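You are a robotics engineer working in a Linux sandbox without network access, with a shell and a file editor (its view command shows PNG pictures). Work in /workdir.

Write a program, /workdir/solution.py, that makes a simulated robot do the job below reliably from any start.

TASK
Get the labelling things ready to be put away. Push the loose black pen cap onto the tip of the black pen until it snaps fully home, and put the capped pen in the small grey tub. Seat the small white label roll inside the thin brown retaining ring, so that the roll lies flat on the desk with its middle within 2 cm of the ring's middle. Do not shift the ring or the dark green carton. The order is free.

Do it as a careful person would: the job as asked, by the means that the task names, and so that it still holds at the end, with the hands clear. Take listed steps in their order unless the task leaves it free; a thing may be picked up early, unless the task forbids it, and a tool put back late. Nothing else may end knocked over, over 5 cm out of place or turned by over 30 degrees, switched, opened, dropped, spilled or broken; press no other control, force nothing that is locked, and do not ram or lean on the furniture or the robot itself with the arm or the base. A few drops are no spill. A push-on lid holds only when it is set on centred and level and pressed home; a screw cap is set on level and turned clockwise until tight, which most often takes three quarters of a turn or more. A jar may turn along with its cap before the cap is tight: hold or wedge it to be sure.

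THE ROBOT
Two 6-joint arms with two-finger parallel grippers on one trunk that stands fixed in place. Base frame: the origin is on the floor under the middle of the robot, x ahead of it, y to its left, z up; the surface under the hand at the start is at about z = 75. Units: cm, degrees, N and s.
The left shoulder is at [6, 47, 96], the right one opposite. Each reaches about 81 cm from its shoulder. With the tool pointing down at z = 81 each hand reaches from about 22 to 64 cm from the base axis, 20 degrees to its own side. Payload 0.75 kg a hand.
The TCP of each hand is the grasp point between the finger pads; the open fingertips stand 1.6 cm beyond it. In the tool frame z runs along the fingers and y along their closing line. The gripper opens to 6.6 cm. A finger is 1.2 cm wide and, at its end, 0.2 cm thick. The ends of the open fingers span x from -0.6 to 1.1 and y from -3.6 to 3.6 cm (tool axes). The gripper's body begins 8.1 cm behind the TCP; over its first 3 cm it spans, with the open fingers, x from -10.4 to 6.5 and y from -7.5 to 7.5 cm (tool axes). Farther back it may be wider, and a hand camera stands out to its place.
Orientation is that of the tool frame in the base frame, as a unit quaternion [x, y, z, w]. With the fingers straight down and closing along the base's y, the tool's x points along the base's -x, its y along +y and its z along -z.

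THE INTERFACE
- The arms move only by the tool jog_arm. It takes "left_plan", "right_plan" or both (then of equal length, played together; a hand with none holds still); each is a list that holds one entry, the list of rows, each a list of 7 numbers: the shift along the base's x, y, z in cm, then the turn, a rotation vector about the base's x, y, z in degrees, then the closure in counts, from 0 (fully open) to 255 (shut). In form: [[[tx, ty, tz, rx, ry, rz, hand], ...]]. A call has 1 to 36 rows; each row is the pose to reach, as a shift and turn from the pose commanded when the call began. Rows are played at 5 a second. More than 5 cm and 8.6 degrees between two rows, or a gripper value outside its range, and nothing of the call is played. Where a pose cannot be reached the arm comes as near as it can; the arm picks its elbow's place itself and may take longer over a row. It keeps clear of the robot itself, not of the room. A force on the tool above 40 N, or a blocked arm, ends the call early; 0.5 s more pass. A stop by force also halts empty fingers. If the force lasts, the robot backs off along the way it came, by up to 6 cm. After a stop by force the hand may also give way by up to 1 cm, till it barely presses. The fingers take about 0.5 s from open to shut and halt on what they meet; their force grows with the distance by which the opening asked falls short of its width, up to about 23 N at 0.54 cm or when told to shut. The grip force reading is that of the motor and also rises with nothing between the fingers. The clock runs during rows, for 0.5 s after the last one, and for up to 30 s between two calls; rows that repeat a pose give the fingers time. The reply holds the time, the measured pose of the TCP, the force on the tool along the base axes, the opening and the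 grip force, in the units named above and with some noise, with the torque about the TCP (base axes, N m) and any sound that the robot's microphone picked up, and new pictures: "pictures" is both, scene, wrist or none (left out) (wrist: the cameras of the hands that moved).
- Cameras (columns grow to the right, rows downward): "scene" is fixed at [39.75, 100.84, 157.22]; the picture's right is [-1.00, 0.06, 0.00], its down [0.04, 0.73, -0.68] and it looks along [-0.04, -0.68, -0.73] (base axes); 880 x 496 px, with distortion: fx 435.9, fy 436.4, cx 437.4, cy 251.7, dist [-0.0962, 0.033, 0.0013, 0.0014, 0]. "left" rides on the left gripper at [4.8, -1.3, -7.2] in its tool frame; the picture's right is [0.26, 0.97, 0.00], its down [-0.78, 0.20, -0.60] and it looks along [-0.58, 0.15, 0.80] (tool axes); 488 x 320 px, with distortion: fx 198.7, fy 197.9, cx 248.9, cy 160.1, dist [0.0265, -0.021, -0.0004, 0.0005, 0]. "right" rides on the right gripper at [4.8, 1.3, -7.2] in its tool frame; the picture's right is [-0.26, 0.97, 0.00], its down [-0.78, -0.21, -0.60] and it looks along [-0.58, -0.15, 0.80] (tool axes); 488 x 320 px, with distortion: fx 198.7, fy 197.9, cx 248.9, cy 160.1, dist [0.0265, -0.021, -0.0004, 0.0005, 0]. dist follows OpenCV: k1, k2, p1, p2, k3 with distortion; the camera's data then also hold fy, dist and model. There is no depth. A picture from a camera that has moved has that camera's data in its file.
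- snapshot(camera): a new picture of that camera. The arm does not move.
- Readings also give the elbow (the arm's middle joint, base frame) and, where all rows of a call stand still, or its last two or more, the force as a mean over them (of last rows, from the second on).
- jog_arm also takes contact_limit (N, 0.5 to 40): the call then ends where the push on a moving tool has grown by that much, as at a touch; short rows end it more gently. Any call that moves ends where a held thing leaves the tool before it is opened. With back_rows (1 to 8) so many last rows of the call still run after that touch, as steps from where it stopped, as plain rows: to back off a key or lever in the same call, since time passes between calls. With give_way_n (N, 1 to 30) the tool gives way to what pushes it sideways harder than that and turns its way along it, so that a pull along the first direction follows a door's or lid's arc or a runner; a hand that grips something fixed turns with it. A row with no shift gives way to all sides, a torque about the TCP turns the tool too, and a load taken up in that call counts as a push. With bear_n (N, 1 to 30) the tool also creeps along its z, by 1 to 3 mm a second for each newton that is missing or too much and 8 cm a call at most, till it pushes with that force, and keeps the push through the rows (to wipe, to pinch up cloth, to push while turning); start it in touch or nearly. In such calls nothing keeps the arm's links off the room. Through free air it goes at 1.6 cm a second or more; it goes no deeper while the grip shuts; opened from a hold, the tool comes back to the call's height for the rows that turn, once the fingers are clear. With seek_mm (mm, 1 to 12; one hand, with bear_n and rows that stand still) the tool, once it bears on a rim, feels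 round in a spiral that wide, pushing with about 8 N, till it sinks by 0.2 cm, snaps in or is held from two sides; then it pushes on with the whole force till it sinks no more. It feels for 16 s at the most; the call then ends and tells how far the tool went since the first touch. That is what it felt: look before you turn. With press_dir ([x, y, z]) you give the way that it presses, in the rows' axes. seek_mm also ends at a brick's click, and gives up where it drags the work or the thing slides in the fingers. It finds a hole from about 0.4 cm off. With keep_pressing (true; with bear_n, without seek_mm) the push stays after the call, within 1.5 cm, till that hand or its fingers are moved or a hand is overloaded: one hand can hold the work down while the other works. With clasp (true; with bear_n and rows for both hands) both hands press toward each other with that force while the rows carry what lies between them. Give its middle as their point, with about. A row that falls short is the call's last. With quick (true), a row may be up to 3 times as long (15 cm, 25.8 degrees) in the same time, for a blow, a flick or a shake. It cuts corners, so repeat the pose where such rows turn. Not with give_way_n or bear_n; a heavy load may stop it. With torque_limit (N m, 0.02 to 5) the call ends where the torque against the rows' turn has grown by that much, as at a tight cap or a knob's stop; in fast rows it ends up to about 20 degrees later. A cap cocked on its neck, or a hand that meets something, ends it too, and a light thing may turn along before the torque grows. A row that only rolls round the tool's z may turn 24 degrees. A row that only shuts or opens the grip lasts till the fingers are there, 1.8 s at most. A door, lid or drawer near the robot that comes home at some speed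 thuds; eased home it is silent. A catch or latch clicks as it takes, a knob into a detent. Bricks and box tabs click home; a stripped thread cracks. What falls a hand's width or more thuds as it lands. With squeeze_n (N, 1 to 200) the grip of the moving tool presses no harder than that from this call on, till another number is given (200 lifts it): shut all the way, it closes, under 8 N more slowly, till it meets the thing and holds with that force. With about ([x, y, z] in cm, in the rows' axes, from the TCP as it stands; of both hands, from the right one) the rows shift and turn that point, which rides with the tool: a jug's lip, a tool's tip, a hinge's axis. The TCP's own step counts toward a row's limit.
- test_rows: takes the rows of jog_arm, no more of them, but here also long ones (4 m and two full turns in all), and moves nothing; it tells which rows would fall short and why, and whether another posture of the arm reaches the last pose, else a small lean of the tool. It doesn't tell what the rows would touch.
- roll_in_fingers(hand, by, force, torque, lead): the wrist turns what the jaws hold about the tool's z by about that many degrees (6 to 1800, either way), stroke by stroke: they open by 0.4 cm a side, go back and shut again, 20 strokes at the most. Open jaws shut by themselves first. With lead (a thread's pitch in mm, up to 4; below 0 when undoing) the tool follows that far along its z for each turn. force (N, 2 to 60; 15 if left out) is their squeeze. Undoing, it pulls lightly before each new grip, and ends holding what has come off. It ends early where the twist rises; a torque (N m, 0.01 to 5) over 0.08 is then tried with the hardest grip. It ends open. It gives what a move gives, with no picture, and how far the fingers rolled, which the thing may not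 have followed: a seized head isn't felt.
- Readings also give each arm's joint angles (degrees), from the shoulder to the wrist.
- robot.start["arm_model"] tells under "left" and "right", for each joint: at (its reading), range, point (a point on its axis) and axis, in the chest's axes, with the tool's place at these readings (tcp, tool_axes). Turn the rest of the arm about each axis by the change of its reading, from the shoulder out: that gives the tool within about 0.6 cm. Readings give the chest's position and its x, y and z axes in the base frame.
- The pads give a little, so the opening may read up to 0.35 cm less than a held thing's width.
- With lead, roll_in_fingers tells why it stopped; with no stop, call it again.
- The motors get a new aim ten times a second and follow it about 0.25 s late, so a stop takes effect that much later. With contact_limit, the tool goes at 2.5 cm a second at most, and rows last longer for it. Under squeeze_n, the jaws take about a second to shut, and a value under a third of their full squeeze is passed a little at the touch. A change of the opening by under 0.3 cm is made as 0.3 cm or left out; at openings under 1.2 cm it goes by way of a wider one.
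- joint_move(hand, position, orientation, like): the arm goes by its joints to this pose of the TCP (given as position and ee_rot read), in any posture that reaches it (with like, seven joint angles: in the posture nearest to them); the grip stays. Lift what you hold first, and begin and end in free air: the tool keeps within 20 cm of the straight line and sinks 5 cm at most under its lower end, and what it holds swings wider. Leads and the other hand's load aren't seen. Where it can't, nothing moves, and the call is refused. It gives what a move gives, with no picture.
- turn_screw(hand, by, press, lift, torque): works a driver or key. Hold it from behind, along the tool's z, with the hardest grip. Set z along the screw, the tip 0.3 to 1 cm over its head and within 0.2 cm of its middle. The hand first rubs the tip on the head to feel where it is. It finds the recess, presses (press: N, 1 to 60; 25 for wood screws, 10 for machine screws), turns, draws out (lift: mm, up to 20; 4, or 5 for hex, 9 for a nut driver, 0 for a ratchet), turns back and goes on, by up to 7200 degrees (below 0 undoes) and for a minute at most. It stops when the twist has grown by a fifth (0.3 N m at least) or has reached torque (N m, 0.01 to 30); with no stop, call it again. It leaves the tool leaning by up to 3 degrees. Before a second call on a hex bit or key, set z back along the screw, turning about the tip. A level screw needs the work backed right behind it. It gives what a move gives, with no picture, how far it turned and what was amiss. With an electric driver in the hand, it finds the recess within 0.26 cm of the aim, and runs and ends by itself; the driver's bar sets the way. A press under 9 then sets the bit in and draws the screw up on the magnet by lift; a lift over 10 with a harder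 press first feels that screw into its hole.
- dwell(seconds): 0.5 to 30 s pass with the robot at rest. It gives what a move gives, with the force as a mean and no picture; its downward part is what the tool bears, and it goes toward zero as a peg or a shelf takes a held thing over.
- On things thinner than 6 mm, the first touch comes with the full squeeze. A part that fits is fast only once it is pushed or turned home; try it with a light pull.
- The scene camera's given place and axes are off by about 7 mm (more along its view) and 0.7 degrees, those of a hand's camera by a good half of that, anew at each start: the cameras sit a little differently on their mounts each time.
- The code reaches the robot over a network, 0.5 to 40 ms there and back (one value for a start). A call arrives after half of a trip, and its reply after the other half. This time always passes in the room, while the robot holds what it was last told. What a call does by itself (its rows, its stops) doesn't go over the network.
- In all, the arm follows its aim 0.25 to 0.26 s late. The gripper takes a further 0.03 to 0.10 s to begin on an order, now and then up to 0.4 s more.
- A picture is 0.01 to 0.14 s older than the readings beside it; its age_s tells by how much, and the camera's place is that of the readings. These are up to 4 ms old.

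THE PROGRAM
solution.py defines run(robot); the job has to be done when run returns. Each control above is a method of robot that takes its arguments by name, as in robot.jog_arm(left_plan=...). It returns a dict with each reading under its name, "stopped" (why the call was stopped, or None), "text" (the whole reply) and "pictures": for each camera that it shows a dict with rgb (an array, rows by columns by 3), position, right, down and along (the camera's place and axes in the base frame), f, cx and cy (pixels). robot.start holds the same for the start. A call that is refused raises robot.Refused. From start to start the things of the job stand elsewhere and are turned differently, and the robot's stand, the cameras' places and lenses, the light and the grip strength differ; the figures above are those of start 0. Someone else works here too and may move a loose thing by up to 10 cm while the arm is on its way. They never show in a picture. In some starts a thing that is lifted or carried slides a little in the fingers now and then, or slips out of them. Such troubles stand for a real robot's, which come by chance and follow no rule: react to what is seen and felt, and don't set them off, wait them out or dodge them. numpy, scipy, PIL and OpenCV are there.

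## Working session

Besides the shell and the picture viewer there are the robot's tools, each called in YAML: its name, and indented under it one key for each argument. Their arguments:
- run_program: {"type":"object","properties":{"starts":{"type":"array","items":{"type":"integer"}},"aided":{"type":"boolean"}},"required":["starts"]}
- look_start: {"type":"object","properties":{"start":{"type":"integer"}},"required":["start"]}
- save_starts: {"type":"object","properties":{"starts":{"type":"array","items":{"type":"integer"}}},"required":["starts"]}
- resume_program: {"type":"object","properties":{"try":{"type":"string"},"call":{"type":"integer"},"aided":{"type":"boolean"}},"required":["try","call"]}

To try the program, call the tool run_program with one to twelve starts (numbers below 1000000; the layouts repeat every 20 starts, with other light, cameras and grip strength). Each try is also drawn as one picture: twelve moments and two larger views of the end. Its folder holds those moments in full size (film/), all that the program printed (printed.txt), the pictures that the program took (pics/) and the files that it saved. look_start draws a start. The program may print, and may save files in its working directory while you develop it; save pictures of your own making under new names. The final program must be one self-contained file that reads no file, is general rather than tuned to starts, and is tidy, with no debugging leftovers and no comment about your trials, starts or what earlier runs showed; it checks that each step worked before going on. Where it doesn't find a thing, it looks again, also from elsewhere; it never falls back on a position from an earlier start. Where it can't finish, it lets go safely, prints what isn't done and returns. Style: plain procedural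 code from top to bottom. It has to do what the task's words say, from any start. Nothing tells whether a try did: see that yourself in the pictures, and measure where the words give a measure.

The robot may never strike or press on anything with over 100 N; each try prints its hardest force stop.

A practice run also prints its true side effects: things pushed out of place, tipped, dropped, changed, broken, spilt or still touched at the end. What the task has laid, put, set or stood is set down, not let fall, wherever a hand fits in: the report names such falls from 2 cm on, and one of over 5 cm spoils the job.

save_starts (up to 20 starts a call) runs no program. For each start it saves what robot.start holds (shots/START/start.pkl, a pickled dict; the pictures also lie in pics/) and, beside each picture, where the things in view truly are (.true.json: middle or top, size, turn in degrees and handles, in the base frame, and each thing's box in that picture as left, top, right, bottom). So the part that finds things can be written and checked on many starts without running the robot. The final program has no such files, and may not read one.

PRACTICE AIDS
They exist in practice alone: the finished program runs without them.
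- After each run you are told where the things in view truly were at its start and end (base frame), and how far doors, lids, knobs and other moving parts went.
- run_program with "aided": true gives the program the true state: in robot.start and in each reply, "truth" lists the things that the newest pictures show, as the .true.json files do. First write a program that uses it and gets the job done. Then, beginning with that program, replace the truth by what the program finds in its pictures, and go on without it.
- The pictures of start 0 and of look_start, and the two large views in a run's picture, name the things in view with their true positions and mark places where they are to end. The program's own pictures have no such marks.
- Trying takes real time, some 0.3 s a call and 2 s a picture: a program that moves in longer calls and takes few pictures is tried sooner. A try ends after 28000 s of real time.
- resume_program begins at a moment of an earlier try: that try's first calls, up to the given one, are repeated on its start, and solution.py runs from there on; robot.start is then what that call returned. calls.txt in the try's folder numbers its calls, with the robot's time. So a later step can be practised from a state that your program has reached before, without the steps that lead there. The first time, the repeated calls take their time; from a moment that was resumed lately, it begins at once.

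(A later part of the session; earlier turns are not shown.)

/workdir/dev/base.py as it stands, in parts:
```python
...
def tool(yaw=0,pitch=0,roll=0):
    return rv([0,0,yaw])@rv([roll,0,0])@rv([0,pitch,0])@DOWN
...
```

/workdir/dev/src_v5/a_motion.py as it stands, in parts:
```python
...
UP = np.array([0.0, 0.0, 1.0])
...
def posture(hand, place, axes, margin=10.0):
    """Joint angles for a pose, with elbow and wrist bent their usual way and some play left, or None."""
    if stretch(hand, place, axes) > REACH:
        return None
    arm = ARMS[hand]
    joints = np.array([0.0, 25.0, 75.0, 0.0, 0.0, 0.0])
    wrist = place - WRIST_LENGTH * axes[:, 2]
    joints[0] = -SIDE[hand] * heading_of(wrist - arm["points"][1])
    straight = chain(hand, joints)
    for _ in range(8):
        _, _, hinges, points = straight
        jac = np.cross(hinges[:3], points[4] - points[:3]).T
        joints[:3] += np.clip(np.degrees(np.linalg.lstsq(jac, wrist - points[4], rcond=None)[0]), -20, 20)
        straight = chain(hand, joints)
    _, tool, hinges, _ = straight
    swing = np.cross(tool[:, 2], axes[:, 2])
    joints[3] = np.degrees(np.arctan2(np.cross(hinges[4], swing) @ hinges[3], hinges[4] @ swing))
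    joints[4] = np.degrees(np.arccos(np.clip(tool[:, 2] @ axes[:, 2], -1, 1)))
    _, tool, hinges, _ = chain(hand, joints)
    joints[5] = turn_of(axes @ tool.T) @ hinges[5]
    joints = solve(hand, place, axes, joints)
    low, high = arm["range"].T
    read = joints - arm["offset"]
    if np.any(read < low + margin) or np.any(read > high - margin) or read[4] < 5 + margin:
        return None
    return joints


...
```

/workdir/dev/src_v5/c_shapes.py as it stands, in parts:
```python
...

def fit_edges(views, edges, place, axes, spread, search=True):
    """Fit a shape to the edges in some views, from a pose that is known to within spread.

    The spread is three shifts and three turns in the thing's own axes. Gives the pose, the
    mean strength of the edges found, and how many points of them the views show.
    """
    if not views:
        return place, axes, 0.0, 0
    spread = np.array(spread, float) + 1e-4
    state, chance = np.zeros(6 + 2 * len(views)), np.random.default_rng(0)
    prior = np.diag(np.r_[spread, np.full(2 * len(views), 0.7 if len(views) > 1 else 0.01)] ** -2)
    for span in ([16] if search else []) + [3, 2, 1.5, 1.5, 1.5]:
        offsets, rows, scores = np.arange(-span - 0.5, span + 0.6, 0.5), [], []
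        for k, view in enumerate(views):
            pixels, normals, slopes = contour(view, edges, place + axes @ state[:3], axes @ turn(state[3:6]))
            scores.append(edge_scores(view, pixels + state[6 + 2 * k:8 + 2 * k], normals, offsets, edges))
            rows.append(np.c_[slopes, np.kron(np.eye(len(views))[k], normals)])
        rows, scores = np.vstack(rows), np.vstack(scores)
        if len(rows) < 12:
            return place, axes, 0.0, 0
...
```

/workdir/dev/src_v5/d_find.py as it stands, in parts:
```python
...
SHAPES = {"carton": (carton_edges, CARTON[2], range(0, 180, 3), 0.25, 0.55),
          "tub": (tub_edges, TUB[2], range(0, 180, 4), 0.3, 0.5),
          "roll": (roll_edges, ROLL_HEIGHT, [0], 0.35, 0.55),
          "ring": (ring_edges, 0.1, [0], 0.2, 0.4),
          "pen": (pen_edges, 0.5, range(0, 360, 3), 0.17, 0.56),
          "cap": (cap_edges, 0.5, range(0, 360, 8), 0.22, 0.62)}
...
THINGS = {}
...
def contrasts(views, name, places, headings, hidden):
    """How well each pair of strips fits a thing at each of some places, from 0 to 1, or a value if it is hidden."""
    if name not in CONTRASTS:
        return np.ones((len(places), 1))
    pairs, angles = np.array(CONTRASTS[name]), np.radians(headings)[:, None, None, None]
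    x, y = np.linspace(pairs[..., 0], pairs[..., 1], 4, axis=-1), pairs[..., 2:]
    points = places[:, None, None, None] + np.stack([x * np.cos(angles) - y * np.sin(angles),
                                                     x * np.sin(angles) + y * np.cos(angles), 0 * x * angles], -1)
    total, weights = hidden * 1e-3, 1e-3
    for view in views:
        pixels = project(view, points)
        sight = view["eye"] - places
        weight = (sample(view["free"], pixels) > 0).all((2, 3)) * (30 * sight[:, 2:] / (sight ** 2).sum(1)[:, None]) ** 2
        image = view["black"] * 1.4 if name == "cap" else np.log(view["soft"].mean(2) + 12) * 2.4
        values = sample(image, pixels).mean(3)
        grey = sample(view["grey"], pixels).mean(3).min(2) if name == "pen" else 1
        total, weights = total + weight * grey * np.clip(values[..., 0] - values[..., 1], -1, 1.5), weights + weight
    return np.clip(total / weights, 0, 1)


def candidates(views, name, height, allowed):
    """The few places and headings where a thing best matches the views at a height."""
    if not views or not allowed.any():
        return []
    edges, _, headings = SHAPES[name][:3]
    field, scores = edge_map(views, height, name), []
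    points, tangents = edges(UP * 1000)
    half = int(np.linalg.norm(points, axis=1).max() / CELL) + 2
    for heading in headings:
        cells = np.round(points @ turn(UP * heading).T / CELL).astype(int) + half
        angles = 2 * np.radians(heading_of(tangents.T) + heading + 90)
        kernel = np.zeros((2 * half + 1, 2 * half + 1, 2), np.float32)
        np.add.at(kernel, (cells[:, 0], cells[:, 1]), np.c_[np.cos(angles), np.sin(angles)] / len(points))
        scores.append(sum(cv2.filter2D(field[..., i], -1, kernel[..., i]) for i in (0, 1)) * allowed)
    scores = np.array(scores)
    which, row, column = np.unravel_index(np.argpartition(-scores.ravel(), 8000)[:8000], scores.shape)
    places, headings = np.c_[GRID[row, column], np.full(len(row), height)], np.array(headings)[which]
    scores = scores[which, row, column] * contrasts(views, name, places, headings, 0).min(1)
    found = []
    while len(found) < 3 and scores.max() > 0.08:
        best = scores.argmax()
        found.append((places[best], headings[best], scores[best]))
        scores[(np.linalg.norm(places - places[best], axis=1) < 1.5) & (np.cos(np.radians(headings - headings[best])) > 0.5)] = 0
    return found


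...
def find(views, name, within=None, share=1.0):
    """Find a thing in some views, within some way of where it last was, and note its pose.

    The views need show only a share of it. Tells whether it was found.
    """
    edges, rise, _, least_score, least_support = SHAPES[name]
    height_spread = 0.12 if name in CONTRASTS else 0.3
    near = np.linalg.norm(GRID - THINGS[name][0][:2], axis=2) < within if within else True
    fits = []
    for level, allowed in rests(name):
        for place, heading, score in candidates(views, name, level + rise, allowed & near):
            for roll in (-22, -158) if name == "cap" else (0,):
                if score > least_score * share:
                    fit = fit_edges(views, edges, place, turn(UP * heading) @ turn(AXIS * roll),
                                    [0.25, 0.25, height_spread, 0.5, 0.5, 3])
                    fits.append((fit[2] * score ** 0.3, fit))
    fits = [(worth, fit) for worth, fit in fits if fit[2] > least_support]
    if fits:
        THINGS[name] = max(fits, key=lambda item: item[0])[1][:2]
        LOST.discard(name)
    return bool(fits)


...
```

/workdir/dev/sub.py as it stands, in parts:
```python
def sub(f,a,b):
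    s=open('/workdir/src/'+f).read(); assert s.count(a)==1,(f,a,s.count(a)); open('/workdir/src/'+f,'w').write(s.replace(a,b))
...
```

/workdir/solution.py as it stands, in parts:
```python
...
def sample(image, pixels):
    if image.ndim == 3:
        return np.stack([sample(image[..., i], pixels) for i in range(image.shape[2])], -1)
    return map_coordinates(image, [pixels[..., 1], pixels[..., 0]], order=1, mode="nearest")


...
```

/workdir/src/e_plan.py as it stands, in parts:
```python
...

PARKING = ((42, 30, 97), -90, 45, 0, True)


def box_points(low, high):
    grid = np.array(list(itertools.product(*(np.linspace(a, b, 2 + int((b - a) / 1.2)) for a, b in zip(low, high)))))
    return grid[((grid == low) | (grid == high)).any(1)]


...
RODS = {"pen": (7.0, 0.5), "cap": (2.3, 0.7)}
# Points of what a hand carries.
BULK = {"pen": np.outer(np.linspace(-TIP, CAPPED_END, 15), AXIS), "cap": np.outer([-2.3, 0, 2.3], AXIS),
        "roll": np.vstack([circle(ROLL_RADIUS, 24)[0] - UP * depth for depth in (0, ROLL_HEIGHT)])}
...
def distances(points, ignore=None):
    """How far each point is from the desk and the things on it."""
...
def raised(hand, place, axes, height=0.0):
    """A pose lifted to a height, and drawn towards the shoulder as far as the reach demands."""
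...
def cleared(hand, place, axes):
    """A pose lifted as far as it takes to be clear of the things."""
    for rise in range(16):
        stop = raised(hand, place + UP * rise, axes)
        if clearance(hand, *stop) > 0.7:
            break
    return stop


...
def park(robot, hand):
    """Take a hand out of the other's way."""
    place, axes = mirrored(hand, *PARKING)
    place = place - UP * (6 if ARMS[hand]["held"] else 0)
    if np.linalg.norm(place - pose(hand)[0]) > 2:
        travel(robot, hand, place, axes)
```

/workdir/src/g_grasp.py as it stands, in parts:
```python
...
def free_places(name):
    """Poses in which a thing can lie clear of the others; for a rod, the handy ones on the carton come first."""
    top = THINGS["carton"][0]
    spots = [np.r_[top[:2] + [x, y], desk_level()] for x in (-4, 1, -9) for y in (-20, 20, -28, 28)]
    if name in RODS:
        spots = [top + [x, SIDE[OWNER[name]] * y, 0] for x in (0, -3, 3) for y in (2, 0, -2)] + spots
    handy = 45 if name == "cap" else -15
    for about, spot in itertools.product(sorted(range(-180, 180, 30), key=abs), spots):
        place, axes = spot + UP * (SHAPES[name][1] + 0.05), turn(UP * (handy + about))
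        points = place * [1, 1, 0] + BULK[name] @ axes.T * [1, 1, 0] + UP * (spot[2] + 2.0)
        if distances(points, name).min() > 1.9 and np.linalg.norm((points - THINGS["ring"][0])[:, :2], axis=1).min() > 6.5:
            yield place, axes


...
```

```bash
cd /workdir/dev; python3 - <<'E'
from sub import *
sub('d_find.py','''        weight = (sample(view["free"], pixels) > 0).all((2, 3)) * (30 * sight[:, 2:] / (sight ** 2).sum(1)[:, None]) ** 2
''','''        shown = (sample(view["free"], pixels) > 0).all((2, 3))
        weight = shown * (30 * sight[:, 2:] / (sight ** 2).sum(1)[:, None]) ** 2
''')
sub('d_find.py','''        scores[(np.linalg.norm(places - places[best], axis=1) < 1.5) & (np.cos(np.radians(headings - headings[best])) > 0.5)] = 0
''','''        alike = np.cos(np.radians(headings - headings[best])) > 0.5
        scores[alike & (np.linalg.norm(places - places[best], axis=1) < 1.5)] = 0
''')
sub('g_grasp.py','''        if distances(points, name).min() > 1.9 and np.linalg.norm((points - THINGS["ring"][0])[:, :2], axis=1).min() > 6.5:
''','''        from_ring = np.linalg.norm((points - THINGS["ring"][0])[:, :2], axis=1)
        if distances(points, name).min() > 1.9 and from_ring.min() > 6.5:
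''')
sub('a_motion.py','''    swing = np.cross(tool[:, 2], axes[:, 2])
    joints[3] = np.degrees(np.arctan2(np.cross(hinges[4], swing) @ hinges[3], hinges[4] @ swing))
''','''    bend = np.cross(tool[:, 2], axes[:, 2])
    joints[3] = np.degrees(np.arctan2(np.cross(hinges[4], bend) @ hinges[3], hinges[4] @ bend))
''')
sub('c_shapes.py','def fit_edges(views, edges, place, axes, spread, search=True):','def fit_edges(views, edges, place, axes, spread, wide=True):')
sub('c_shapes.py','([16] if search else [])','([16] if wide else [])')
sub('d_find.py','''    edges, rise, _, least_score, least_support = SHAPES[name]''','''    edges, height, _, least_score, least_support = SHAPES[name]''')
sub('d_find.py','level + rise, allowed','level + height, allowed')
sub('e_plan.py','''    for rise in range(16):
        stop = raised(hand, place + UP * rise, axes)''','''    for height in range(16):
        stop = raised(hand, place + UP * height, axes)''')
sub('e_plan.py','''PARKING = ((42, 30, 97), -90, 45, 0, True)


def box_points(low, high):''','''def box_points(low, high):''')
sub('e_plan.py','''# Points of what a hand carries.
''','''# The left hand's pose out of the other's way: place, heading, tilt, roll, and the camera's side.
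PARKING = ((42, 30, 97), -90, 45, 0, True)
# Points of what a hand carries.
''')
sub('e_plan.py','''    """Take a hand out of the other's way."""''','''    """Take a hand out of the other's way; a laden one waits low."""''')
E
python3 final.py; awk 'length>120{print NR": "$0}' ../solution.py; grep -n "note\b\|truth\|print(" ../solution.py
```

```text
1693 lines; longest 120
879:    """Find a thing in some views, within some way of where it last was, and note its pose.
1679:            print(f"{step.__name__}: {trouble}")
1693:        print(("done: " if done else "NOT DONE: ") + job)
```

run_program:
  starts: [200,201,202,203,204,205,206,207,208,209]

```text
start 200: the program ran to its end; ended at 264 s after 187 calls; force stops 0; side effects: none; picture: runs/031_start200/film.png
truly, at the start (base frame, cm): gel pen middle [52.0, 4.2, 85.8], turned -90.0 degrees; desk waste tub middle [41.5, 23.1, 78.0], turned 51.0 degrees; small label roll middle [40.9, -28.9, 76.8], turned 176.0 degrees; bare desk strip top [42.7, 13.0, 75.0], turned -90.0 degrees; pen cap middle [47.7, -3.5, 85.7], turned 0.0 degrees; sealed cragfil carton middle [48.0, 0.0, 80.1], turned -90.0 degrees; brown rubber band middle [48.1, -12.3, 75.1], turned -89.0 degrees; tester switch middle [64.4, -24.6, 78.9], turned to -12.0 degrees (shut -12.0, open 12.0); bare phone screen middle [66.2, 13.5, 75.4], turned -93.0 degrees; protective film middle [66.9, 22.5, 75.6], its own corners [[58.4, 25.4, 75.6], [58.9, 18.5, 75.6], [74.6, 19.6, 75.6], [74.1, 26.5, 75.6]], 100% lying open; filmed phone screen middle [66.5, 22.5, 75.4], turned -86.0 degrees; silicone work mat middle [67.5, 13.0, 75.1], turned -89.0 degrees; lot h pouch middle [67.1, 3.2, 75.6]
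truly, at the end (base frame, cm): gel pen middle [41.6, 22.7, 77.9], turned 23.0 degrees; desk waste tub middle [41.3, 23.8, 78.0], turned 51.0 degrees; small label roll middle [48.0, -12.4, 76.8], turned -152.0 degrees; bare desk strip top [42.7, 13.0, 75.0], turned -90.0 degrees; pen cap middle [39.9, 28.9, 76.2], turned 174.0 degrees; near dust flap of the y-series carton middle [56.7, 52.5, 86.7], turned to 142.0 degrees (shut 0.0, open 150.0); brown rubber band middle [48.1, -12.3, 75.1], turned -89.0 degrees; tester switch middle [64.4, -24.6, 78.9], turned to -12.0 degrees (shut -12.0, open 12.0); sponge middle [62.0, -40.0, 76.6]; y-series carton tuck flap middle [67.8, 46.1, 95.7], turned to 18.0 degrees (shut 4.0, open 90.0); y-series carton lid middle [67.8, 46.0, 90.4], turned to 100.0 degrees (shut 0.0, open 175.0); lot k pouch middle [67.1, 37.4, 77.2]; lot k pouch middle [66.9, 37.4, 76.3]; test key middle [69.8, -24.6, 78.8], slid to -0.0 (shut 0.0, open 0.2); protective film middle [66.9, 22.5, 75.6], its own corners [[58.4, 25.4, 75.6], [58.9, 18.5, 75.6], [74.6, 19.6, 75.6], [74.1, 26.5, 75.6]], 100% lying open; filmed phone screen middle [66.5, 22.5, 75.4], turned -86.0 degrees
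truly, parts that move: tester switch turns from -12 (shut) to 12 (open) degrees: -12 at the start, -12 to -12 on the way, -12 at the end; near dust flap of the y-series carton turns from 0 (shut) to 150 (open) degrees: 142 at the start, 142 to 142 on the way, 142 at the end; y-series carton tuck flap turns from 4 (shut) to 90 (open) degrees: 18 at the start, 18 to 18 on the way, 18 at the end; y-series carton lid turns from 0 (shut) to 175 (open) degrees: 100 at the start, 100 to 100 on the way, 100 at the end; test key slides from 0 (shut) to 2 (open) mm: -0 at the start, -0 to -0 on the way, -0 at the end; contact bar turns from 0 (shut) to 110 (open) degrees: 110 at the start, 110 to 110 on the way, 110 at the end
done: cap the pen
done: put the pen in the tub
done: seat the roll in the ring

start 201: the program ran to its end; ended at 241 s after 161 calls; force stops 0; side effects: none; picture: runs/031_start201/film.png
truly, at the start (base frame, cm): gel pen middle [52.0, 4.2, 85.8], turned -90.0 degrees; desk waste tub middle [43.7, 25.6, 78.0], turned -168.0 degrees; small label roll middle [52.3, -22.0, 76.8], turned 81.0 degrees; bare desk strip top [42.7, 13.0, 75.0], turned -90.0 degrees; pen cap middle [47.7, -3.5, 85.7], turned 0.0 degrees; brown rubber band middle [36.2, -26.2, 75.1], turned -89.0 degrees; sealed cragfil carton middle [48.0, 0.0, 80.1], turned -90.0 degrees; tester switch middle [64.4, -24.6, 78.9], turned to -12.0 degrees (shut -12.0, open 12.0); test key middle [69.8, -24.6, 78.8], slid to -0.0 (shut 0.0, open 0.2); sponge middle [62.0, -40.0, 76.6]; screen tester middle [71.0, -19.0, 77.4], turned -90.0 degrees; contact bar middle [74.2, -6.9, 85.2], turned to 110.0 degrees (shut 0.0, open 110.0)
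truly, at the end (base frame, cm): gel pen middle [44.1, 26.6, 77.9], turned 150.0 degrees; desk waste tub middle [43.7, 25.6, 78.0], turned -168.0 degrees; small label roll middle [36.2, -26.3, 76.8], turned 84.0 degrees; brown rubber band middle [36.2, -26.2, 75.1], turned -89.0 degrees; pen cap middle [41.6, 20.7, 76.2], turned -45.0 degrees; near dust flap of the y-series carton middle [56.7, 52.5, 86.7], turned to 142.0 degrees (shut 0.0, open 150.0); tester switch middle [64.4, -24.6, 78.9], turned to -12.0 degrees (shut -12.0, open 12.0); sponge middle [62.0, -40.0, 76.6]; y-series carton tuck flap middle [67.8, 46.1, 95.7], turned to 18.0 degrees (shut 4.0, open 90.0); y-series carton lid middle [67.8, 46.0, 90.4], turned to 100.0 degrees (shut 0.0, open 175.0); lot k pouch middle [67.1, 37.3, 77.2]; test key middle [69.8, -24.6, 78.8], slid to -0.0 (shut 0.0, open 0.2); lot k pouch middle [67.0, 37.4, 76.3]; protective film middle [66.9, 22.4, 75.6], its own corners [[58.4, 25.4, 75.6], [58.9, 18.5, 75.6], [74.6, 19.6, 75.6], [74.1, 26.5, 75.6]], 100% lying open; filmed phone screen middle [66.5, 22.5, 75.4], turned -86.0 degrees; lot k pouch middle [66.7, 37.3, 75.4]
truly, parts that move: tester switch turns from -12 (shut) to 12 (open) degrees: -12 at the start, -12 to -12 on the way, -12 at the end; test key slides from 0 (shut) to 2 (open) mm: -0 at the start, -0 to -0 on the way, -0 at the end; contact bar turns from 0 (shut) to 110 (open) degrees: 110 at the start, 110 to 110 on the way, 110 at the end; near dust flap of the y-series carton turns from 0 (shut) to 150 (open) degrees: 142 at the start, 142 to 142 on the way, 142 at the end; y-series carton tuck flap turns from 4 (shut) to 90 (open) degrees: 18 at the start, 18 to 18 on the way, 18 at the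 end; y-series carton lid turns from 0 (shut) to 175 (open) degrees: 100 at the start, 100 to 100 on the way, 100 at the end
done: cap the pen
done: put the pen in the tub
done: seat the roll in the ring

start 202: the program ran to its end; ended at 235 s after 154 calls; force stops 0; side effects: none; picture: runs/031_start202/film.png
truly, at the start (base frame, cm): gel pen middle [52.0, 4.2, 85.8], turned -90.0 degrees; desk waste tub middle [45.6, 15.8, 78.0], turned 42.0 degrees; small label roll middle [52.2, -23.3, 76.8], turned -53.0 degrees; bare desk strip top [42.7, 13.0, 75.0], turned -90.0 degrees; pen cap middle [47.7, -3.5, 85.7], turned 0.0 degrees; sealed cragfil carton middle [48.0, 0.0, 80.1], turned -90.0 degrees; brown rubber band middle [39.5, -30.1, 75.1], turned -89.0 degrees; bare phone screen middle [66.2, 13.5, 75.4], turned -93.0 degrees; tester switch middle [64.4, -24.6, 78.9], turned to -12.0 degrees (shut -12.0, open 12.0); silicone work mat middle [67.5, 13.0, 75.1], turned -89.0 degrees; protective film middle [66.9, 22.4, 75.6], its own corners [[58.4, 25.4, 75.6], [58.9, 18.5, 75.6], [74.6, 19.6, 75.6], [74.1, 26.5, 75.6]], 100% lying open; filmed phone screen middle [66.5, 22.5, 75.4], turned -86.0 degrees; lot h pouch middle [67.1, 3.2, 75.6]
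truly, at the end (base frame, cm): gel pen middle [45.5, 16.8, 77.9], turned -169.0 degrees; desk waste tub middle [45.6, 15.7, 78.0], turned 42.0 degrees; small label roll middle [39.5, -30.1, 76.8], turned -52.0 degrees; bare desk strip top [42.7, 13.0, 75.0], turned -90.0 degrees; brown rubber band middle [39.5, -30.1, 75.1], turned -89.0 degrees; near dust flap of the y-series carton middle [56.7, 52.5, 86.7], turned to 142.0 degrees (shut 0.0, open 150.0); tester switch middle [64.4, -24.6, 78.9], turned to -12.0 degrees (shut -12.0, open 12.0); pen cap middle [46.2, 10.4, 76.2], turned -25.0 degrees; sponge middle [62.0, -40.0, 76.6]; y-series carton tuck flap middle [67.8, 46.1, 95.7], turned to 18.0 degrees (shut 4.0, open 90.0); y-series carton lid middle [67.8, 46.0, 90.4], turned to 100.0 degrees (shut 0.0, open 175.0); lot k pouch middle [67.1, 37.3, 77.2]; lot k pouch middle [67.0, 37.4, 76.3]; test key middle [69.8, -24.6, 78.8], slid to -0.0 (shut 0.0, open 0.2); protective film middle [66.9, 22.4, 75.6], its own corners [[58.4, 25.4, 75.6], [58.9, 18.5, 75.6], [74.6, 19.6, 75.6], [74.1, 26.5, 75.6]], 100% lying open; lot k pouch middle [66.7, 37.3, 75.4]
truly, parts that move: tester switch turns from -12 (shut) to 12 (open) degrees: -12 at the start, -12 to -12 on the way, -12 at the end; near dust flap of the y-series carton turns from 0 (shut) to 150 (open) degrees: 142 at the start, 142 to 142 on the way, 142 at the end; y-series carton tuck flap turns from 4 (shut) to 90 (open) degrees: 18 at the start, 18 to 18 on the way, 18 at the end; y-series carton lid turns from 0 (shut) to 175 (open) degrees: 100 at the start, 100 to 100 on the way, 100 at the end; test key slides from 0 (shut) to 2 (open) mm: -0 at the start, -0 to -0 on the way, -0 at the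 end; contact bar turns from 0 (shut) to 110 (open) degrees: 110 at the start, 110 to 110 on the way, 110 at the end
done: cap the pen
done: put the pen in the tub
done: seat the roll in the ring

start 203: the program ran to its end; ended at 247 s after 158 calls; force stops 0; side effects: none; picture: runs/031_start203/film.png
truly, at the start (base frame, cm): gel pen middle [52.0, 4.2, 85.8], turned -90.0 degrees; desk waste tub middle [35.9, 25.4, 78.0], turned 37.0 degrees; small label roll middle [52.7, -17.0, 76.8], turned -95.0 degrees; bare desk strip top [42.7, 13.0, 75.0], turned -90.0 degrees; pen cap middle [47.7, -3.5, 85.7], turned 0.0 degrees; sealed cragfil carton middle [48.0, 0.0, 80.1], turned -90.0 degrees; brown rubber band middle [35.5, -36.4, 75.1], turned -89.0 degrees; tester switch middle [64.4, -24.6, 78.9], turned to -12.0 degrees (shut -12.0, open 12.0); bare phone screen middle [66.2, 13.5, 75.4], turned -93.0 degrees; lot h pouch middle [67.1, 3.2, 75.6]; silicone work mat middle [67.5, 13.0, 75.1], turned -89.0 degrees; protective film middle [66.9, 22.4, 75.6], its own corners [[58.4, 25.4, 75.6], [58.9, 18.5, 75.6], [74.6, 19.6, 75.6], [74.1, 26.5, 75.6]], 100% lying open; filmed phone screen middle [66.5, 22.5, 75.4], turned -86.0 degrees; test key middle [69.8, -24.6, 78.8], slid to -0.0 (shut 0.0, open 0.2); contact bar middle [74.2, -6.9, 85.2], turned to 110.0 degrees (shut 0.0, open 110.0)
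truly, at the end (base frame, cm): gel pen middle [36.6, 25.3, 78.1], turned 76.0 degrees; desk waste tub middle [35.5, 25.6, 78.0], turned 37.0 degrees; small label roll middle [35.6, -36.4, 76.8], turned -97.0 degrees; bare desk strip top [42.7, 13.0, 75.0], turned -90.0 degrees; brown rubber band middle [35.5, -36.4, 75.1], turned -89.0 degrees; pen cap middle [30.4, 27.0, 76.3], turned -117.0 degrees; near dust flap of the y-series carton middle [56.7, 52.5, 86.7], turned to 142.0 degrees (shut 0.0, open 150.0); tester switch middle [64.4, -24.6, 78.9], turned to -12.0 degrees (shut -12.0, open 12.0); y-series carton tuck flap middle [67.8, 46.1, 95.7], turned to 18.0 degrees (shut 4.0, open 90.0); sponge middle [62.0, -40.0, 76.6]; y-series carton lid middle [67.8, 46.0, 90.4], turned to 100.0 degrees (shut 0.0, open 175.0); lot k pouch middle [67.1, 37.3, 77.2]; protective film middle [66.9, 22.4, 75.6], its own corners [[58.4, 25.4, 75.6], [58.9, 18.5, 75.6], [74.6, 19.6, 75.6], [74.1, 26.5, 75.6]], 100% lying open; lot k pouch middle [67.0, 37.4, 76.3]; filmed phone screen middle [66.5, 22.5, 75.4], turned -86.0 degrees; lot k pouch middle [66.7, 37.3, 75.4]
truly, parts that move: tester switch turns from -12 (shut) to 12 (open) degrees: -12 at the start, -12 to -12 on the way, -12 at the end; test key slides from 0 (shut) to 2 (open) mm: -0 at the start, -0 to -0 on the way, -0 at the end; contact bar turns from 0 (shut) to 110 (open) degrees: 110 at the start, 110 to 110 on the way, 110 at the end; near dust flap of the y-series carton turns from 0 (shut) to 150 (open) degrees: 142 at the start, 142 to 142 on the way, 142 at the end; y-series carton tuck flap turns from 4 (shut) to 90 (open) degrees: 18 at the start, 18 to 18 on the way, 18 at the end; y-series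 carton lid turns from 0 (shut) to 175 (open) degrees: 100 at the start, 100 to 100 on the way, 100 at the end
done: cap the pen
done: put the pen in the tub
done: seat the roll in the ring

start 204: the program ran to its end; ended at 248 s after 158 calls; force stops 0; side effects: none; picture: runs/031_start204/film.png
truly, at the start (base frame, cm): gel pen middle [52.0, 4.2, 85.8], turned -90.0 degrees; desk waste tub middle [34.9, 22.5, 78.0], turned 5.0 degrees; small label roll middle [50.4, -14.9, 76.8], turned -16.0 degrees; bare desk strip top [42.7, 13.0, 75.0], turned -90.0 degrees; pen cap middle [47.7, -3.5, 85.7], turned 0.0 degrees; sealed cragfil carton middle [48.0, 0.0, 80.1], turned -90.0 degrees; brown rubber band middle [44.4, -30.4, 75.1], turned -89.0 degrees; near dust flap of the y-series carton middle [56.7, 52.5, 86.7], turned to 142.0 degrees (shut 0.0, open 150.0); tester switch middle [64.4, -24.6, 78.9], turned to -12.0 degrees (shut -12.0, open 12.0); ink pad middle [62.0, 67.0, 75.6], turned -90.0 degrees; test key middle [69.8, -24.6, 78.8], slid to -0.0 (shut 0.0, open 0.2); sponge middle [62.0, -40.0, 76.6]; screen tester middle [71.0, -19.0, 77.4], turned -90.0 degrees; contact bar middle [74.2, -6.9, 85.2], turned to 110.0 degrees (shut 0.0, open 110.0); y-series carton tuck flap middle [67.8, 46.1, 95.7], turned to 18.0 degrees (shut 4.0, open 90.0); y-series carton lid middle [67.8, 46.0, 90.4], turned to 100.0 degrees (shut 0.0, open 175.0)
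truly, at the end (base frame, cm): gel pen middle [35.5, 21.8, 77.9], turned 45.0 degrees; desk waste tub middle [34.8, 22.6, 78.0], turned 5.0 degrees; small label roll middle [44.4, -30.5, 76.8], turned -12.0 degrees; bare desk strip top [42.7, 13.0, 75.0], turned -90.0 degrees; brown rubber band middle [44.4, -30.4, 75.1], turned -89.0 degrees; pen cap middle [31.2, 26.5, 76.2], turned -164.0 degrees; near dust flap of the y-series carton middle [56.7, 52.5, 86.7], turned to 142.0 degrees (shut 0.0, open 150.0); tester switch middle [64.4, -24.6, 78.9], turned to -12.0 degrees (shut -12.0, open 12.0); sponge middle [62.0, -40.0, 76.6]; y-series carton tuck flap middle [67.8, 46.1, 95.7], turned to 18.0 degrees (shut 4.0, open 90.0); y-series carton lid middle [67.8, 46.0, 90.4], turned to 100.0 degrees (shut 0.0, open 175.0); lot k pouch middle [67.1, 37.3, 77.2]; protective film middle [66.9, 22.4, 75.6], its own corners [[58.4, 25.4, 75.6], [58.9, 18.5, 75.6], [74.6, 19.6, 75.6], [74.1, 26.5, 75.6]], 100% lying open; filmed phone screen middle [66.5, 22.5, 75.4], turned -86.0 degrees; lot k pouch middle [67.0, 37.4, 76.3]; test key middle [69.8, -24.6, 78.8], slid to -0.0 (shut 0.0, open 0.2)
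truly, parts that move: near dust flap of the y-series carton turns from 0 (shut) to 150 (open) degrees: 142 at the start, 142 to 142 on the way, 142 at the end; tester switch turns from -12 (shut) to 12 (open) degrees: -12 at the start, -12 to -12 on the way, -12 at the end; test key slides from 0 (shut) to 2 (open) mm: -0 at the start, -0 to -0 on the way, -0 at the end; contact bar turns from 0 (shut) to 110 (open) degrees: 110 at the start, 110 to 110 on the way, 110 at the end; y-series carton tuck flap turns from 4 (shut) to 90 (open) degrees: 18 at the start, 18 to 18 on the way, 18 at the end; y-series carton lid turns from 0 (shut) to 175 (open) degrees: 100 at the start, 100 to 100 on the way, 100 at the end
done: cap the pen
done: put the pen in the tub
done: seat the roll in the ring

start 205: the program ran to its end; ended at 238 s after 158 calls; force stops 0; side effects: none; picture: runs/031_start205/film.png
truly, at the start (base frame, cm): gel pen middle [52.0, 4.2, 85.8], turned -90.0 degrees; desk waste tub middle [40.2, 20.3, 78.0], turned 127.0 degrees; small label roll middle [48.3, -15.9, 76.8], turned -111.0 degrees; bare desk strip top [42.7, 13.0, 75.0], turned -90.0 degrees; pen cap middle [47.7, -3.5, 85.7], turned 0.0 degrees; brown rubber band middle [36.4, -14.5, 75.1], turned -89.0 degrees; sealed cragfil carton middle [48.0, 0.0, 80.1], turned -90.0 degrees; tester switch middle [64.4, -24.6, 78.9], turned to -12.0 degrees (shut -12.0, open 12.0); bare phone screen middle [66.2, 13.5, 75.4], turned -93.0 degrees; silicone work mat middle [67.5, 13.0, 75.1], turned -89.0 degrees; protective film middle [66.9, 22.4, 75.6], its own corners [[58.4, 25.4, 75.6], [58.9, 18.5, 75.6], [74.6, 19.6, 75.6], [74.1, 26.5, 75.6]], 100%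 lying open; filmed phone screen middle [66.5, 22.5, 75.4], turned -86.0 degrees; lot h pouch middle [67.1, 3.2, 75.6]; contact bar middle [74.2, -6.9, 85.2], turned to 110.0 degrees (shut 0.0, open 110.0); test key middle [69.8, -24.6, 78.8], slid to -0.0 (shut 0.0, open 0.2)
truly, at the end (base frame, cm): gel pen middle [41.0, 20.3, 78.2], turned 96.0 degrees; desk waste tub middle [39.9, 20.2, 78.0], turned 128.0 degrees; small label roll middle [36.5, -14.5, 76.8], turned -110.0 degrees; bare desk strip top [42.7, 13.0, 75.0], turned -90.0 degrees; pen cap middle [34.5, 20.1, 76.4], turned -92.0 degrees; brown rubber band middle [36.4, -14.5, 75.1], turned -89.0 degrees; near dust flap of the y-series carton middle [56.7, 52.5, 86.7], turned to 142.0 degrees (shut 0.0, open 150.0); tester switch middle [64.4, -24.6, 78.9], turned to -12.0 degrees (shut -12.0, open 12.0); sponge middle [62.0, -40.0, 76.6]; y-series carton tuck flap middle [67.8, 46.1, 95.7], turned to 18.0 degrees (shut 4.0, open 90.0); y-series carton lid middle [67.8, 46.0, 90.4], turned to 100.0 degrees (shut 0.0, open 175.0); lot k pouch middle [67.1, 37.3, 77.2]; lot k pouch middle [67.0, 37.4, 76.3]; protective film middle [66.9, 22.4, 75.6], its own corners [[58.4, 25.4, 75.6], [58.9, 18.5, 75.6], [74.6, 19.6, 75.6], [74.1, 26.5, 75.6]], 100% lying open; filmed phone screen middle [66.5, 22.5, 75.4], turned -86.0 degrees; test key middle [69.8, -24.6, 78.8], slid to -0.0 (shut 0.0, open 0.2)
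truly, parts that move: tester switch turns from -12 (shut) to 12 (open) degrees: -12 at the start, -12 to -12 on the way, -12 at the end; contact bar turns from 0 (shut) to 110 (open) degrees: 110 at the start, 110 to 110 on the way, 110 at the end; test key slides from 0 (shut) to 2 (open) mm: -0 at the start, -0 to -0 on the way, -0 at the end; near dust flap of the y-series carton turns from 0 (shut) to 150 (open) degrees: 142 at the start, 142 to 142 on the way, 142 at the end; y-series carton tuck flap turns from 4 (shut) to 90 (open) degrees: 18 at the start, 18 to 18 on the way, 18 at the end; y-series carton lid turns from 0 (shut) to 175 (open) degrees: 100 at the start, 100 to 100 on the way, 100 at the end
done: cap the pen
done: put the pen in the tub
done: seat the roll in the ring

start 206: the program ran to its end; ended at 242 s after 165 calls; force stops 0; side effects: none; picture: runs/031_start206/film.png
truly, at the start (base frame, cm): gel pen middle [52.0, 4.2, 85.8], turned -90.0 degrees; desk waste tub middle [48.3, 18.4, 78.0], turned -94.0 degrees; small label roll middle [51.5, -17.8, 76.8], turned 113.0 degrees; bare desk strip top [42.7, 13.0, 75.0], turned -90.0 degrees; pen cap middle [47.7, -3.5, 85.7], turned 0.0 degrees; brown rubber band middle [37.3, -27.2, 75.1], turned -89.0 degrees; sealed cragfil carton middle [48.0, 0.0, 80.1], turned -90.0 degrees; tester switch middle [64.4, -24.6, 78.9], turned to -12.0 degrees (shut -12.0, open 12.0); sponge middle [62.0, -40.0, 76.6]; test key middle [69.8, -24.6, 78.8], slid to -0.0 (shut 0.0, open 0.2); screen tester middle [71.0, -19.0, 77.4], turned -90.0 degrees
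truly, at the end (base frame, cm): gel pen middle [49.1, 18.9, 78.0], turned 117.0 degrees; desk waste tub middle [48.2, 18.4, 78.0], turned -94.0 degrees; small label roll middle [37.4, -27.1, 76.8], turned 114.0 degrees; bare desk strip top [42.7, 13.0, 75.0], turned -90.0 degrees; brown rubber band middle [37.3, -27.2, 75.1], turned -89.0 degrees; pen cap middle [43.8, 15.4, 76.2], turned -78.0 degrees; near dust flap of the y-series carton middle [56.7, 52.5, 86.7], turned to 142.0 degrees (shut 0.0, open 150.0); tester switch middle [64.4, -24.6, 78.9], turned to -12.0 degrees (shut -12.0, open 12.0); sponge middle [62.0, -40.0, 76.6]; y-series carton tuck flap middle [67.8, 46.1, 95.7], turned to 18.0 degrees (shut 4.0, open 90.0); y-series carton lid middle [67.8, 46.0, 90.4], turned to 100.0 degrees (shut 0.0, open 175.0); lot k pouch middle [67.1, 37.3, 77.2]; lot k pouch middle [67.0, 37.4, 76.3]; test key middle [69.8, -24.6, 78.8], slid to -0.0 (shut 0.0, open 0.2); protective film middle [66.9, 22.4, 75.6], its own corners [[58.4, 25.4, 75.6], [58.9, 18.5, 75.6], [74.6, 19.6, 75.6], [74.1, 26.5, 75.6]], 100% lying open; filmed phone screen middle [66.5, 22.5, 75.4], turned -86.0 degrees
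truly, parts that move: tester switch turns from -12 (shut) to 12 (open) degrees: -12 at the start, -12 to -12 on the way, -12 at the end; test key slides from 0 (shut) to 2 (open) mm: -0 at the start, -0 to -0 on the way, -0 at the end; near dust flap of the y-series carton turns from 0 (shut) to 150 (open) degrees: 142 at the start, 142 to 142 on the way, 142 at the end; y-series carton tuck flap turns from 4 (shut) to 90 (open) degrees: 18 at the start, 18 to 18 on the way, 18 at the end; y-series carton lid turns from 0 (shut) to 175 (open) degrees: 100 at the start, 100 to 100 on the way, 100 at the end; contact bar turns from 0 (shut) to 110 (open) degrees: 110 at the start, 110 to 110 on the way, 110 at the end
done: cap the pen
done: put the pen in the tub
done: seat the roll in the ring

start 207: the program ran to its end; ended at 257 s after 176 calls; force stops 0; side effects: none; picture: runs/031_start207/film.png
truly, at the start (base frame, cm): gel pen middle [52.0, 4.2, 85.8], turned -90.0 degrees; desk waste tub middle [38.8, 30.8, 78.0], turned -85.0 degrees; small label roll middle [43.0, -36.1, 76.8], turned 21.0 degrees; bare desk strip top [42.7, 13.0, 75.0], turned -90.0 degrees; pen cap middle [47.7, -3.5, 85.7], turned 0.0 degrees; near dust flap of the y-series carton middle [56.7, 52.5, 86.7], turned to 142.0 degrees (shut 0.0, open 150.0); ink pad middle [62.0, 67.0, 75.6], turned -90.0 degrees; brown rubber band middle [45.8, -16.9, 75.1], turned -89.0 degrees; sealed cragfil carton middle [48.0, 0.0, 80.1], turned -90.0 degrees; rubber stamp middle [71.0, 67.0, 78.9], turned -90.0 degrees; y-series carton tuck flap middle [67.8, 46.1, 95.7], turned to 18.0 degrees (shut 4.0, open 90.0); y-series carton lid middle [67.8, 46.0, 90.4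], turned to 100.0 degrees (shut 0.0, open 175.0); tuck-top y-series carton middle [68.0, 52.0, 80.1], turned -92.0 degrees; tester switch middle [64.4, -24.6, 78.9], turned to -12.0 degrees (shut -12.0, open 12.0)
truly, at the end (base frame, cm): gel pen middle [39.6, 31.6, 78.1], turned 134.0 degrees; desk waste tub middle [38.8, 30.9, 78.0], turned -85.0 degrees; small label roll middle [45.9, -16.9, 76.8], turned 31.0 degrees; bare desk strip top [42.7, 13.0, 75.0], turned -90.0 degrees; pen cap middle [34.8, 27.4, 76.4], turned -59.0 degrees; brown rubber band middle [45.8, -16.9, 75.1], turned -89.0 degrees; tester switch middle [64.4, -24.6, 78.9], turned to -12.0 degrees (shut -12.0, open 12.0); near dust flap of the y-series carton middle [56.7, 52.5, 86.7], turned to 142.0 degrees (shut 0.0, open 150.0); sponge middle [62.0, -40.0, 76.6]; y-series carton tuck flap middle [67.8, 46.1, 95.7], turned to 18.0 degrees (shut 4.0, open 90.0); y-series carton lid middle [67.8, 46.0, 90.4], turned to 100.0 degrees (shut 0.0, open 175.0); lot k pouch middle [67.1, 37.3, 77.2]; test key middle [69.8, -24.6, 78.8], slid to -0.0 (shut 0.0, open 0.2); protective film middle [66.9, 22.4, 75.6], its own corners [[58.4, 25.4, 75.6], [58.9, 18.5, 75.6], [74.6, 19.6, 75.6], [74.1, 26.5, 75.6]], 100% lying open; filmed phone screen middle [66.5, 22.5, 75.4], turned -86.0 degrees; lot k pouch middle [67.0, 37.4, 76.3]
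truly, parts that move: near dust flap of the y-series carton turns from 0 (shut) to 150 (open) degrees: 142 at the start, 142 to 142 on the way, 142 at the end; y-series carton tuck flap turns from 4 (shut) to 90 (open) degrees: 18 at the start, 18 to 18 on the way, 18 at the end; y-series carton lid turns from 0 (shut) to 175 (open) degrees: 100 at the start, 100 to 100 on the way, 100 at the end; tester switch turns from -12 (shut) to 12 (open) degrees: -12 at the start, -12 to -12 on the way, -12 at the end; test key slides from 0 (shut) to 2 (open) mm: -0 at the start, -0 to -0 on the way, -0 at the end; contact bar turns from 0 (shut) to 110 (open) degrees: 110 at the start, 110 to 110 on the way, 110 at the end
done: cap the pen
done: put the pen in the tub
done: seat the roll in the ring

start 208: the program ran to its end; ended at 554 s after 264 calls; force stops 0; side effects: none; picture: runs/031_start208/film.png
truly, at the start (base frame, cm): gel pen middle [52.0, 4.2, 85.8], turned -90.0 degrees; desk waste tub middle [45.8, 17.4, 78.0], turned -38.0 degrees; small label roll middle [40.4, -13.5, 76.8], turned -50.0 degrees; bare desk strip top [42.7, 13.0, 75.0], turned -90.0 degrees; pen cap middle [47.7, -3.5, 85.7], turned 0.0 degrees; brown rubber band middle [36.2, -25.7, 75.1], turned -89.0 degrees; sealed cragfil carton middle [48.0, 0.0, 80.1], turned -90.0 degrees; near dust flap of the y-series carton middle [56.7, 52.5, 86.7], turned to 142.0 degrees (shut 0.0, open 150.0); tester switch middle [64.4, -24.6, 78.9], turned to -12.0 degrees (shut -12.0, open 12.0); test key middle [69.8, -24.6, 78.8], slid to -0.0 (shut 0.0, open 0.2); ink pad middle [62.0, 67.0, 75.6], turned -90.0 degrees; sponge middle [62.0, -40.0, 76.6]; screen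 tester middle [71.0, -19.0, 77.4], turned -90.0 degrees; contact bar middle [74.2, -6.8, 85.2], turned to 110.0 degrees (shut 0.0, open 110.0); y-series carton tuck flap middle [67.8, 46.1, 95.7], turned to 18.0 degrees (shut 4.0, open 90.0)
truly, at the end (base frame, cm): gel pen middle [47.8, 1.9, 85.8], turned -104.0 degrees; desk waste tub middle [45.8, 17.4, 78.0], turned -38.0 degrees; small label roll middle [36.2, -25.7, 76.8], turned -48.0 degrees; bare desk strip top [42.7, 13.0, 75.0], turned -90.0 degrees; brown rubber band middle [36.2, -25.7, 75.1], turned -89.0 degrees; tester switch middle [64.4, -24.6, 78.9], turned to -12.0 degrees (shut -12.0, open 12.0); near dust flap of the y-series carton middle [56.7, 52.5, 86.7], turned to 142.0 degrees (shut 0.0, open 150.0); sponge middle [62.0, -40.0, 76.6]; y-series carton tuck flap middle [67.8, 46.1, 95.7], turned to 18.0 degrees (shut 4.0, open 90.0); y-series carton lid middle [67.8, 46.0, 90.4], turned to 100.0 degrees (shut 0.0, open 175.0); test key middle [69.8, -24.6, 78.8], slid to -0.0 (shut 0.0, open 0.2); lot k pouch middle [67.1, 37.4, 77.2]; sealed cragfil carton middle [48.1, 0.0, 80.1], turned -90.0 degrees; lot k pouch middle [66.9, 37.4, 76.3]; protective film middle [66.9, 22.5, 75.6], its own corners [[58.4, 25.4, 75.6], [58.9, 18.5, 75.6], [74.6, 19.6, 75.6], [74.1, 26.5, 75.6]], 100% lying open; filmed phone screen middle [66.5, 22.5, 75.4], turned -86.0 degrees
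truly, parts that move: near dust flap of the y-series carton turns from 0 (shut) to 150 (open) degrees: 142 at the start, 142 to 142 on the way, 142 at the end; tester switch turns from -12 (shut) to 12 (open) degrees: -12 at the start, -12 to -12 on the way, -12 at the end; test key slides from 0 (shut) to 2 (open) mm: -0 at the start, -0 to -0 on the way, -0 at the end; contact bar turns from 0 (shut) to 110 (open) degrees: 110 at the start, 110 to 110 on the way, 110 at the end; y-series carton tuck flap turns from 4 (shut) to 90 (open) degrees: 18 at the start, 18 to 18 on the way, 18 at the end; y-series carton lid turns from 0 (shut) to 175 (open) degrees: 100 at the start, 100 to 100 on the way, 100 at the end
cap_pen: the cap slipped out of the fingers
cap_pen: the cap cannot be found
cap_pen: the cap cannot be found
cap_pen: the cap cannot be found
cap_pen: the cap cannot be found
NOT DONE: cap the pen
NOT DONE: put the pen in the tub
done: seat the roll in the ring

start 209: the program ran to its end; ended at 266 s after 169 calls; force stops 0; side effects: none; picture: runs/031_start209/film.png
truly, at the start (base frame, cm): gel pen middle [52.0, 4.2, 85.8], turned -90.0 degrees; desk waste tub middle [35.9, 14.5, 78.0], turned 97.0 degrees; small label roll middle [49.7, -20.4, 76.8], turned 175.0 degrees; brown rubber band middle [37.8, -33.0, 75.1], turned -89.0 degrees; near dust flap of the y-series carton middle [56.7, 52.5, 86.7], turned to 142.0 degrees (shut 0.0, open 150.0); pen cap middle [47.7, -3.5, 85.7], turned 0.0 degrees; ink pad middle [62.0, 67.0, 75.6], turned -90.0 degrees; sealed cragfil carton middle [48.0, 0.0, 80.1], turned -90.0 degrees; tester switch middle [64.4, -24.6, 78.9], turned to -12.0 degrees (shut -12.0, open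 12.0); y-series carton tuck flap middle [67.8, 46.1, 95.7], turned to 18.0 degrees (shut 4.0, open 90.0); sponge middle [62.0, -40.0, 76.6]; y-series carton lid middle [67.8, 46.0, 90.4], turned to 100.0 degrees (shut 0.0, open 175.0); test key middle [69.8, -24.6, 78.8], slid to -0.0 (shut 0.0, open 0.2); rubber stamp middle [71.0, 67.0, 78.9], turned -90.0 degrees; tuck-top y-series carton middle [68.0, 52.0, 80.1], turned -92.0 degrees; screen tester middle [71.0, -19.0, 77.4], turned -90.0 degrees
truly, at the end (base frame, cm): gel pen middle [35.3, 14.1, 77.9], turned -49.0 degrees; desk waste tub middle [36.1, 14.8, 78.0], turned 97.0 degrees; small label roll middle [37.9, -33.0, 76.8], turned 174.0 degrees; bare desk strip top [42.7, 13.0, 75.0], turned -90.0 degrees; brown rubber band middle [37.8, -33.0, 75.1], turned -89.0 degrees; pen cap middle [39.9, 18.5, 76.2], turned 108.0 degrees; near dust flap of the y-series carton middle [56.7, 52.5, 86.7], turned to 142.0 degrees (shut 0.0, open 150.0); tester switch middle [64.4, -24.6, 78.9], turned to -12.0 degrees (shut -12.0, open 12.0); y-series carton tuck flap middle [67.8, 46.1, 95.7], turned to 18.0 degrees (shut 4.0, open 90.0); sponge middle [62.0, -40.0, 76.6]; y-series carton lid middle [67.8, 46.0, 90.4], turned to 100.0 degrees (shut 0.0, open 175.0); lot k pouch middle [67.1, 37.3, 77.2]; test key middle [69.8, -24.6, 78.8], slid to -0.0 (shut 0.0, open 0.2); lot k pouch middle [67.0, 37.4, 76.3]; lot k pouch middle [66.7, 37.3, 75.4]; protective film middle [66.9, 22.4, 75.6], its own corners [[58.4, 25.4, 75.6], [58.9, 18.5, 75.6], [74.6, 19.6, 75.6], [74.1, 26.5, 75.6]], 100% lying open
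truly, parts that move: near dust flap of the y-series carton turns from 0 (shut) to 150 (open) degrees: 142 at the start, 142 to 142 on the way, 142 at the end; tester switch turns from -12 (shut) to 12 (open) degrees: -12 at the start, -12 to -12 on the way, -12 at the end; y-series carton tuck flap turns from 4 (shut) to 90 (open) degrees: 18 at the start, 18 to 18 on the way, 18 at the end; y-series carton lid turns from 0 (shut) to 175 (open) degrees: 100 at the start, 100 to 100 on the way, 100 at the end; test key slides from 0 (shut) to 2 (open) mm: -0 at the start, -0 to -0 on the way, -0 at the end; contact bar turns from 0 (shut) to 110 (open) degrees: 110 at the start, 110 to 110 on the way, 110 at the end
done: cap the pen
done: put the pen in the tub
done: seat the roll in the ring
```

View /workdir/runs/031_start208/film.png

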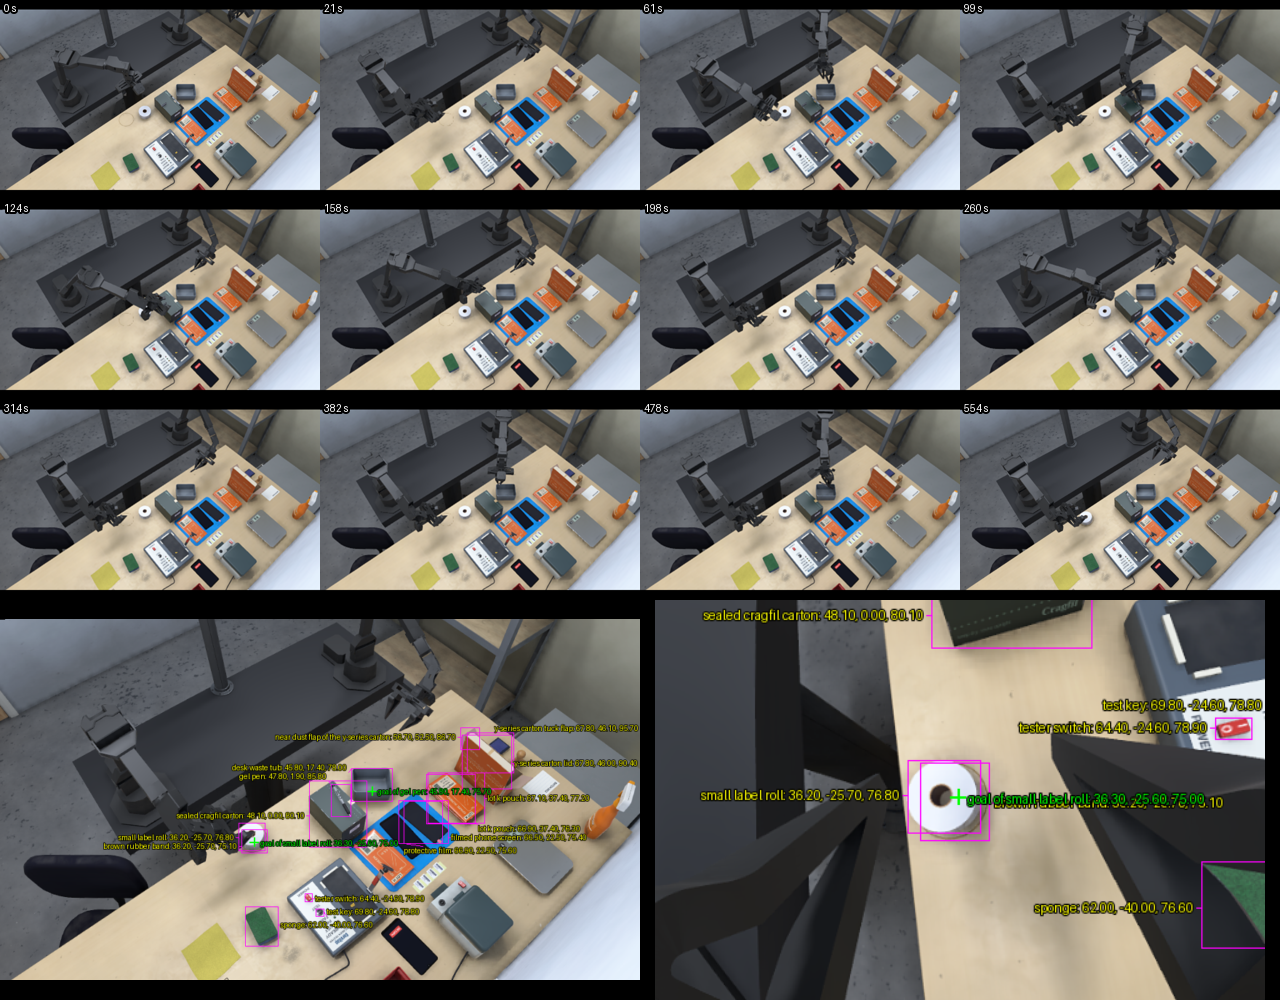

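```bash
cd /workdir/runs/031_start208; ls . film | tr '\n' ' '; ls pics | wc -l; sed -n 55,75p calls.txt | cut -c1-260; cp /workdir/solution.py /workdir/dev/final_v2.py
```

```text
.: calls.txt film film.png pics printed.txt solution.py  film: 00_0s.png 01_21s.png 02_61s.png 03_99s.png 04_124s.png 05_158s.png 06_198s.png 07_260s.png 08_314s.png 09_382s.png 10_478s.png 11_554s.png 200
55 125.7 s jog_arm
56 125.8 s snapshot
57 127.3 s jog_arm
58 127.4 s snapshot
59 130.6 s jog_arm
60 131.9 s jog_arm
61 132.7 s jog_arm
62 133.4 s jog_arm
63 134.2 s jog_arm
64 135.1 s jog_arm
65 136.0 s jog_arm
66 136.0 s snapshot
67 137.4 s jog_arm
68 139.2 s jog_arm
69 141.4 s jog_arm
70 144.8 s jog_arm
71 146.0 s jog_arm
72 146.1 s snapshot
73 146.1 s snapshot
74 147.1 s jog_arm
75 147.8 s jog_arm
```

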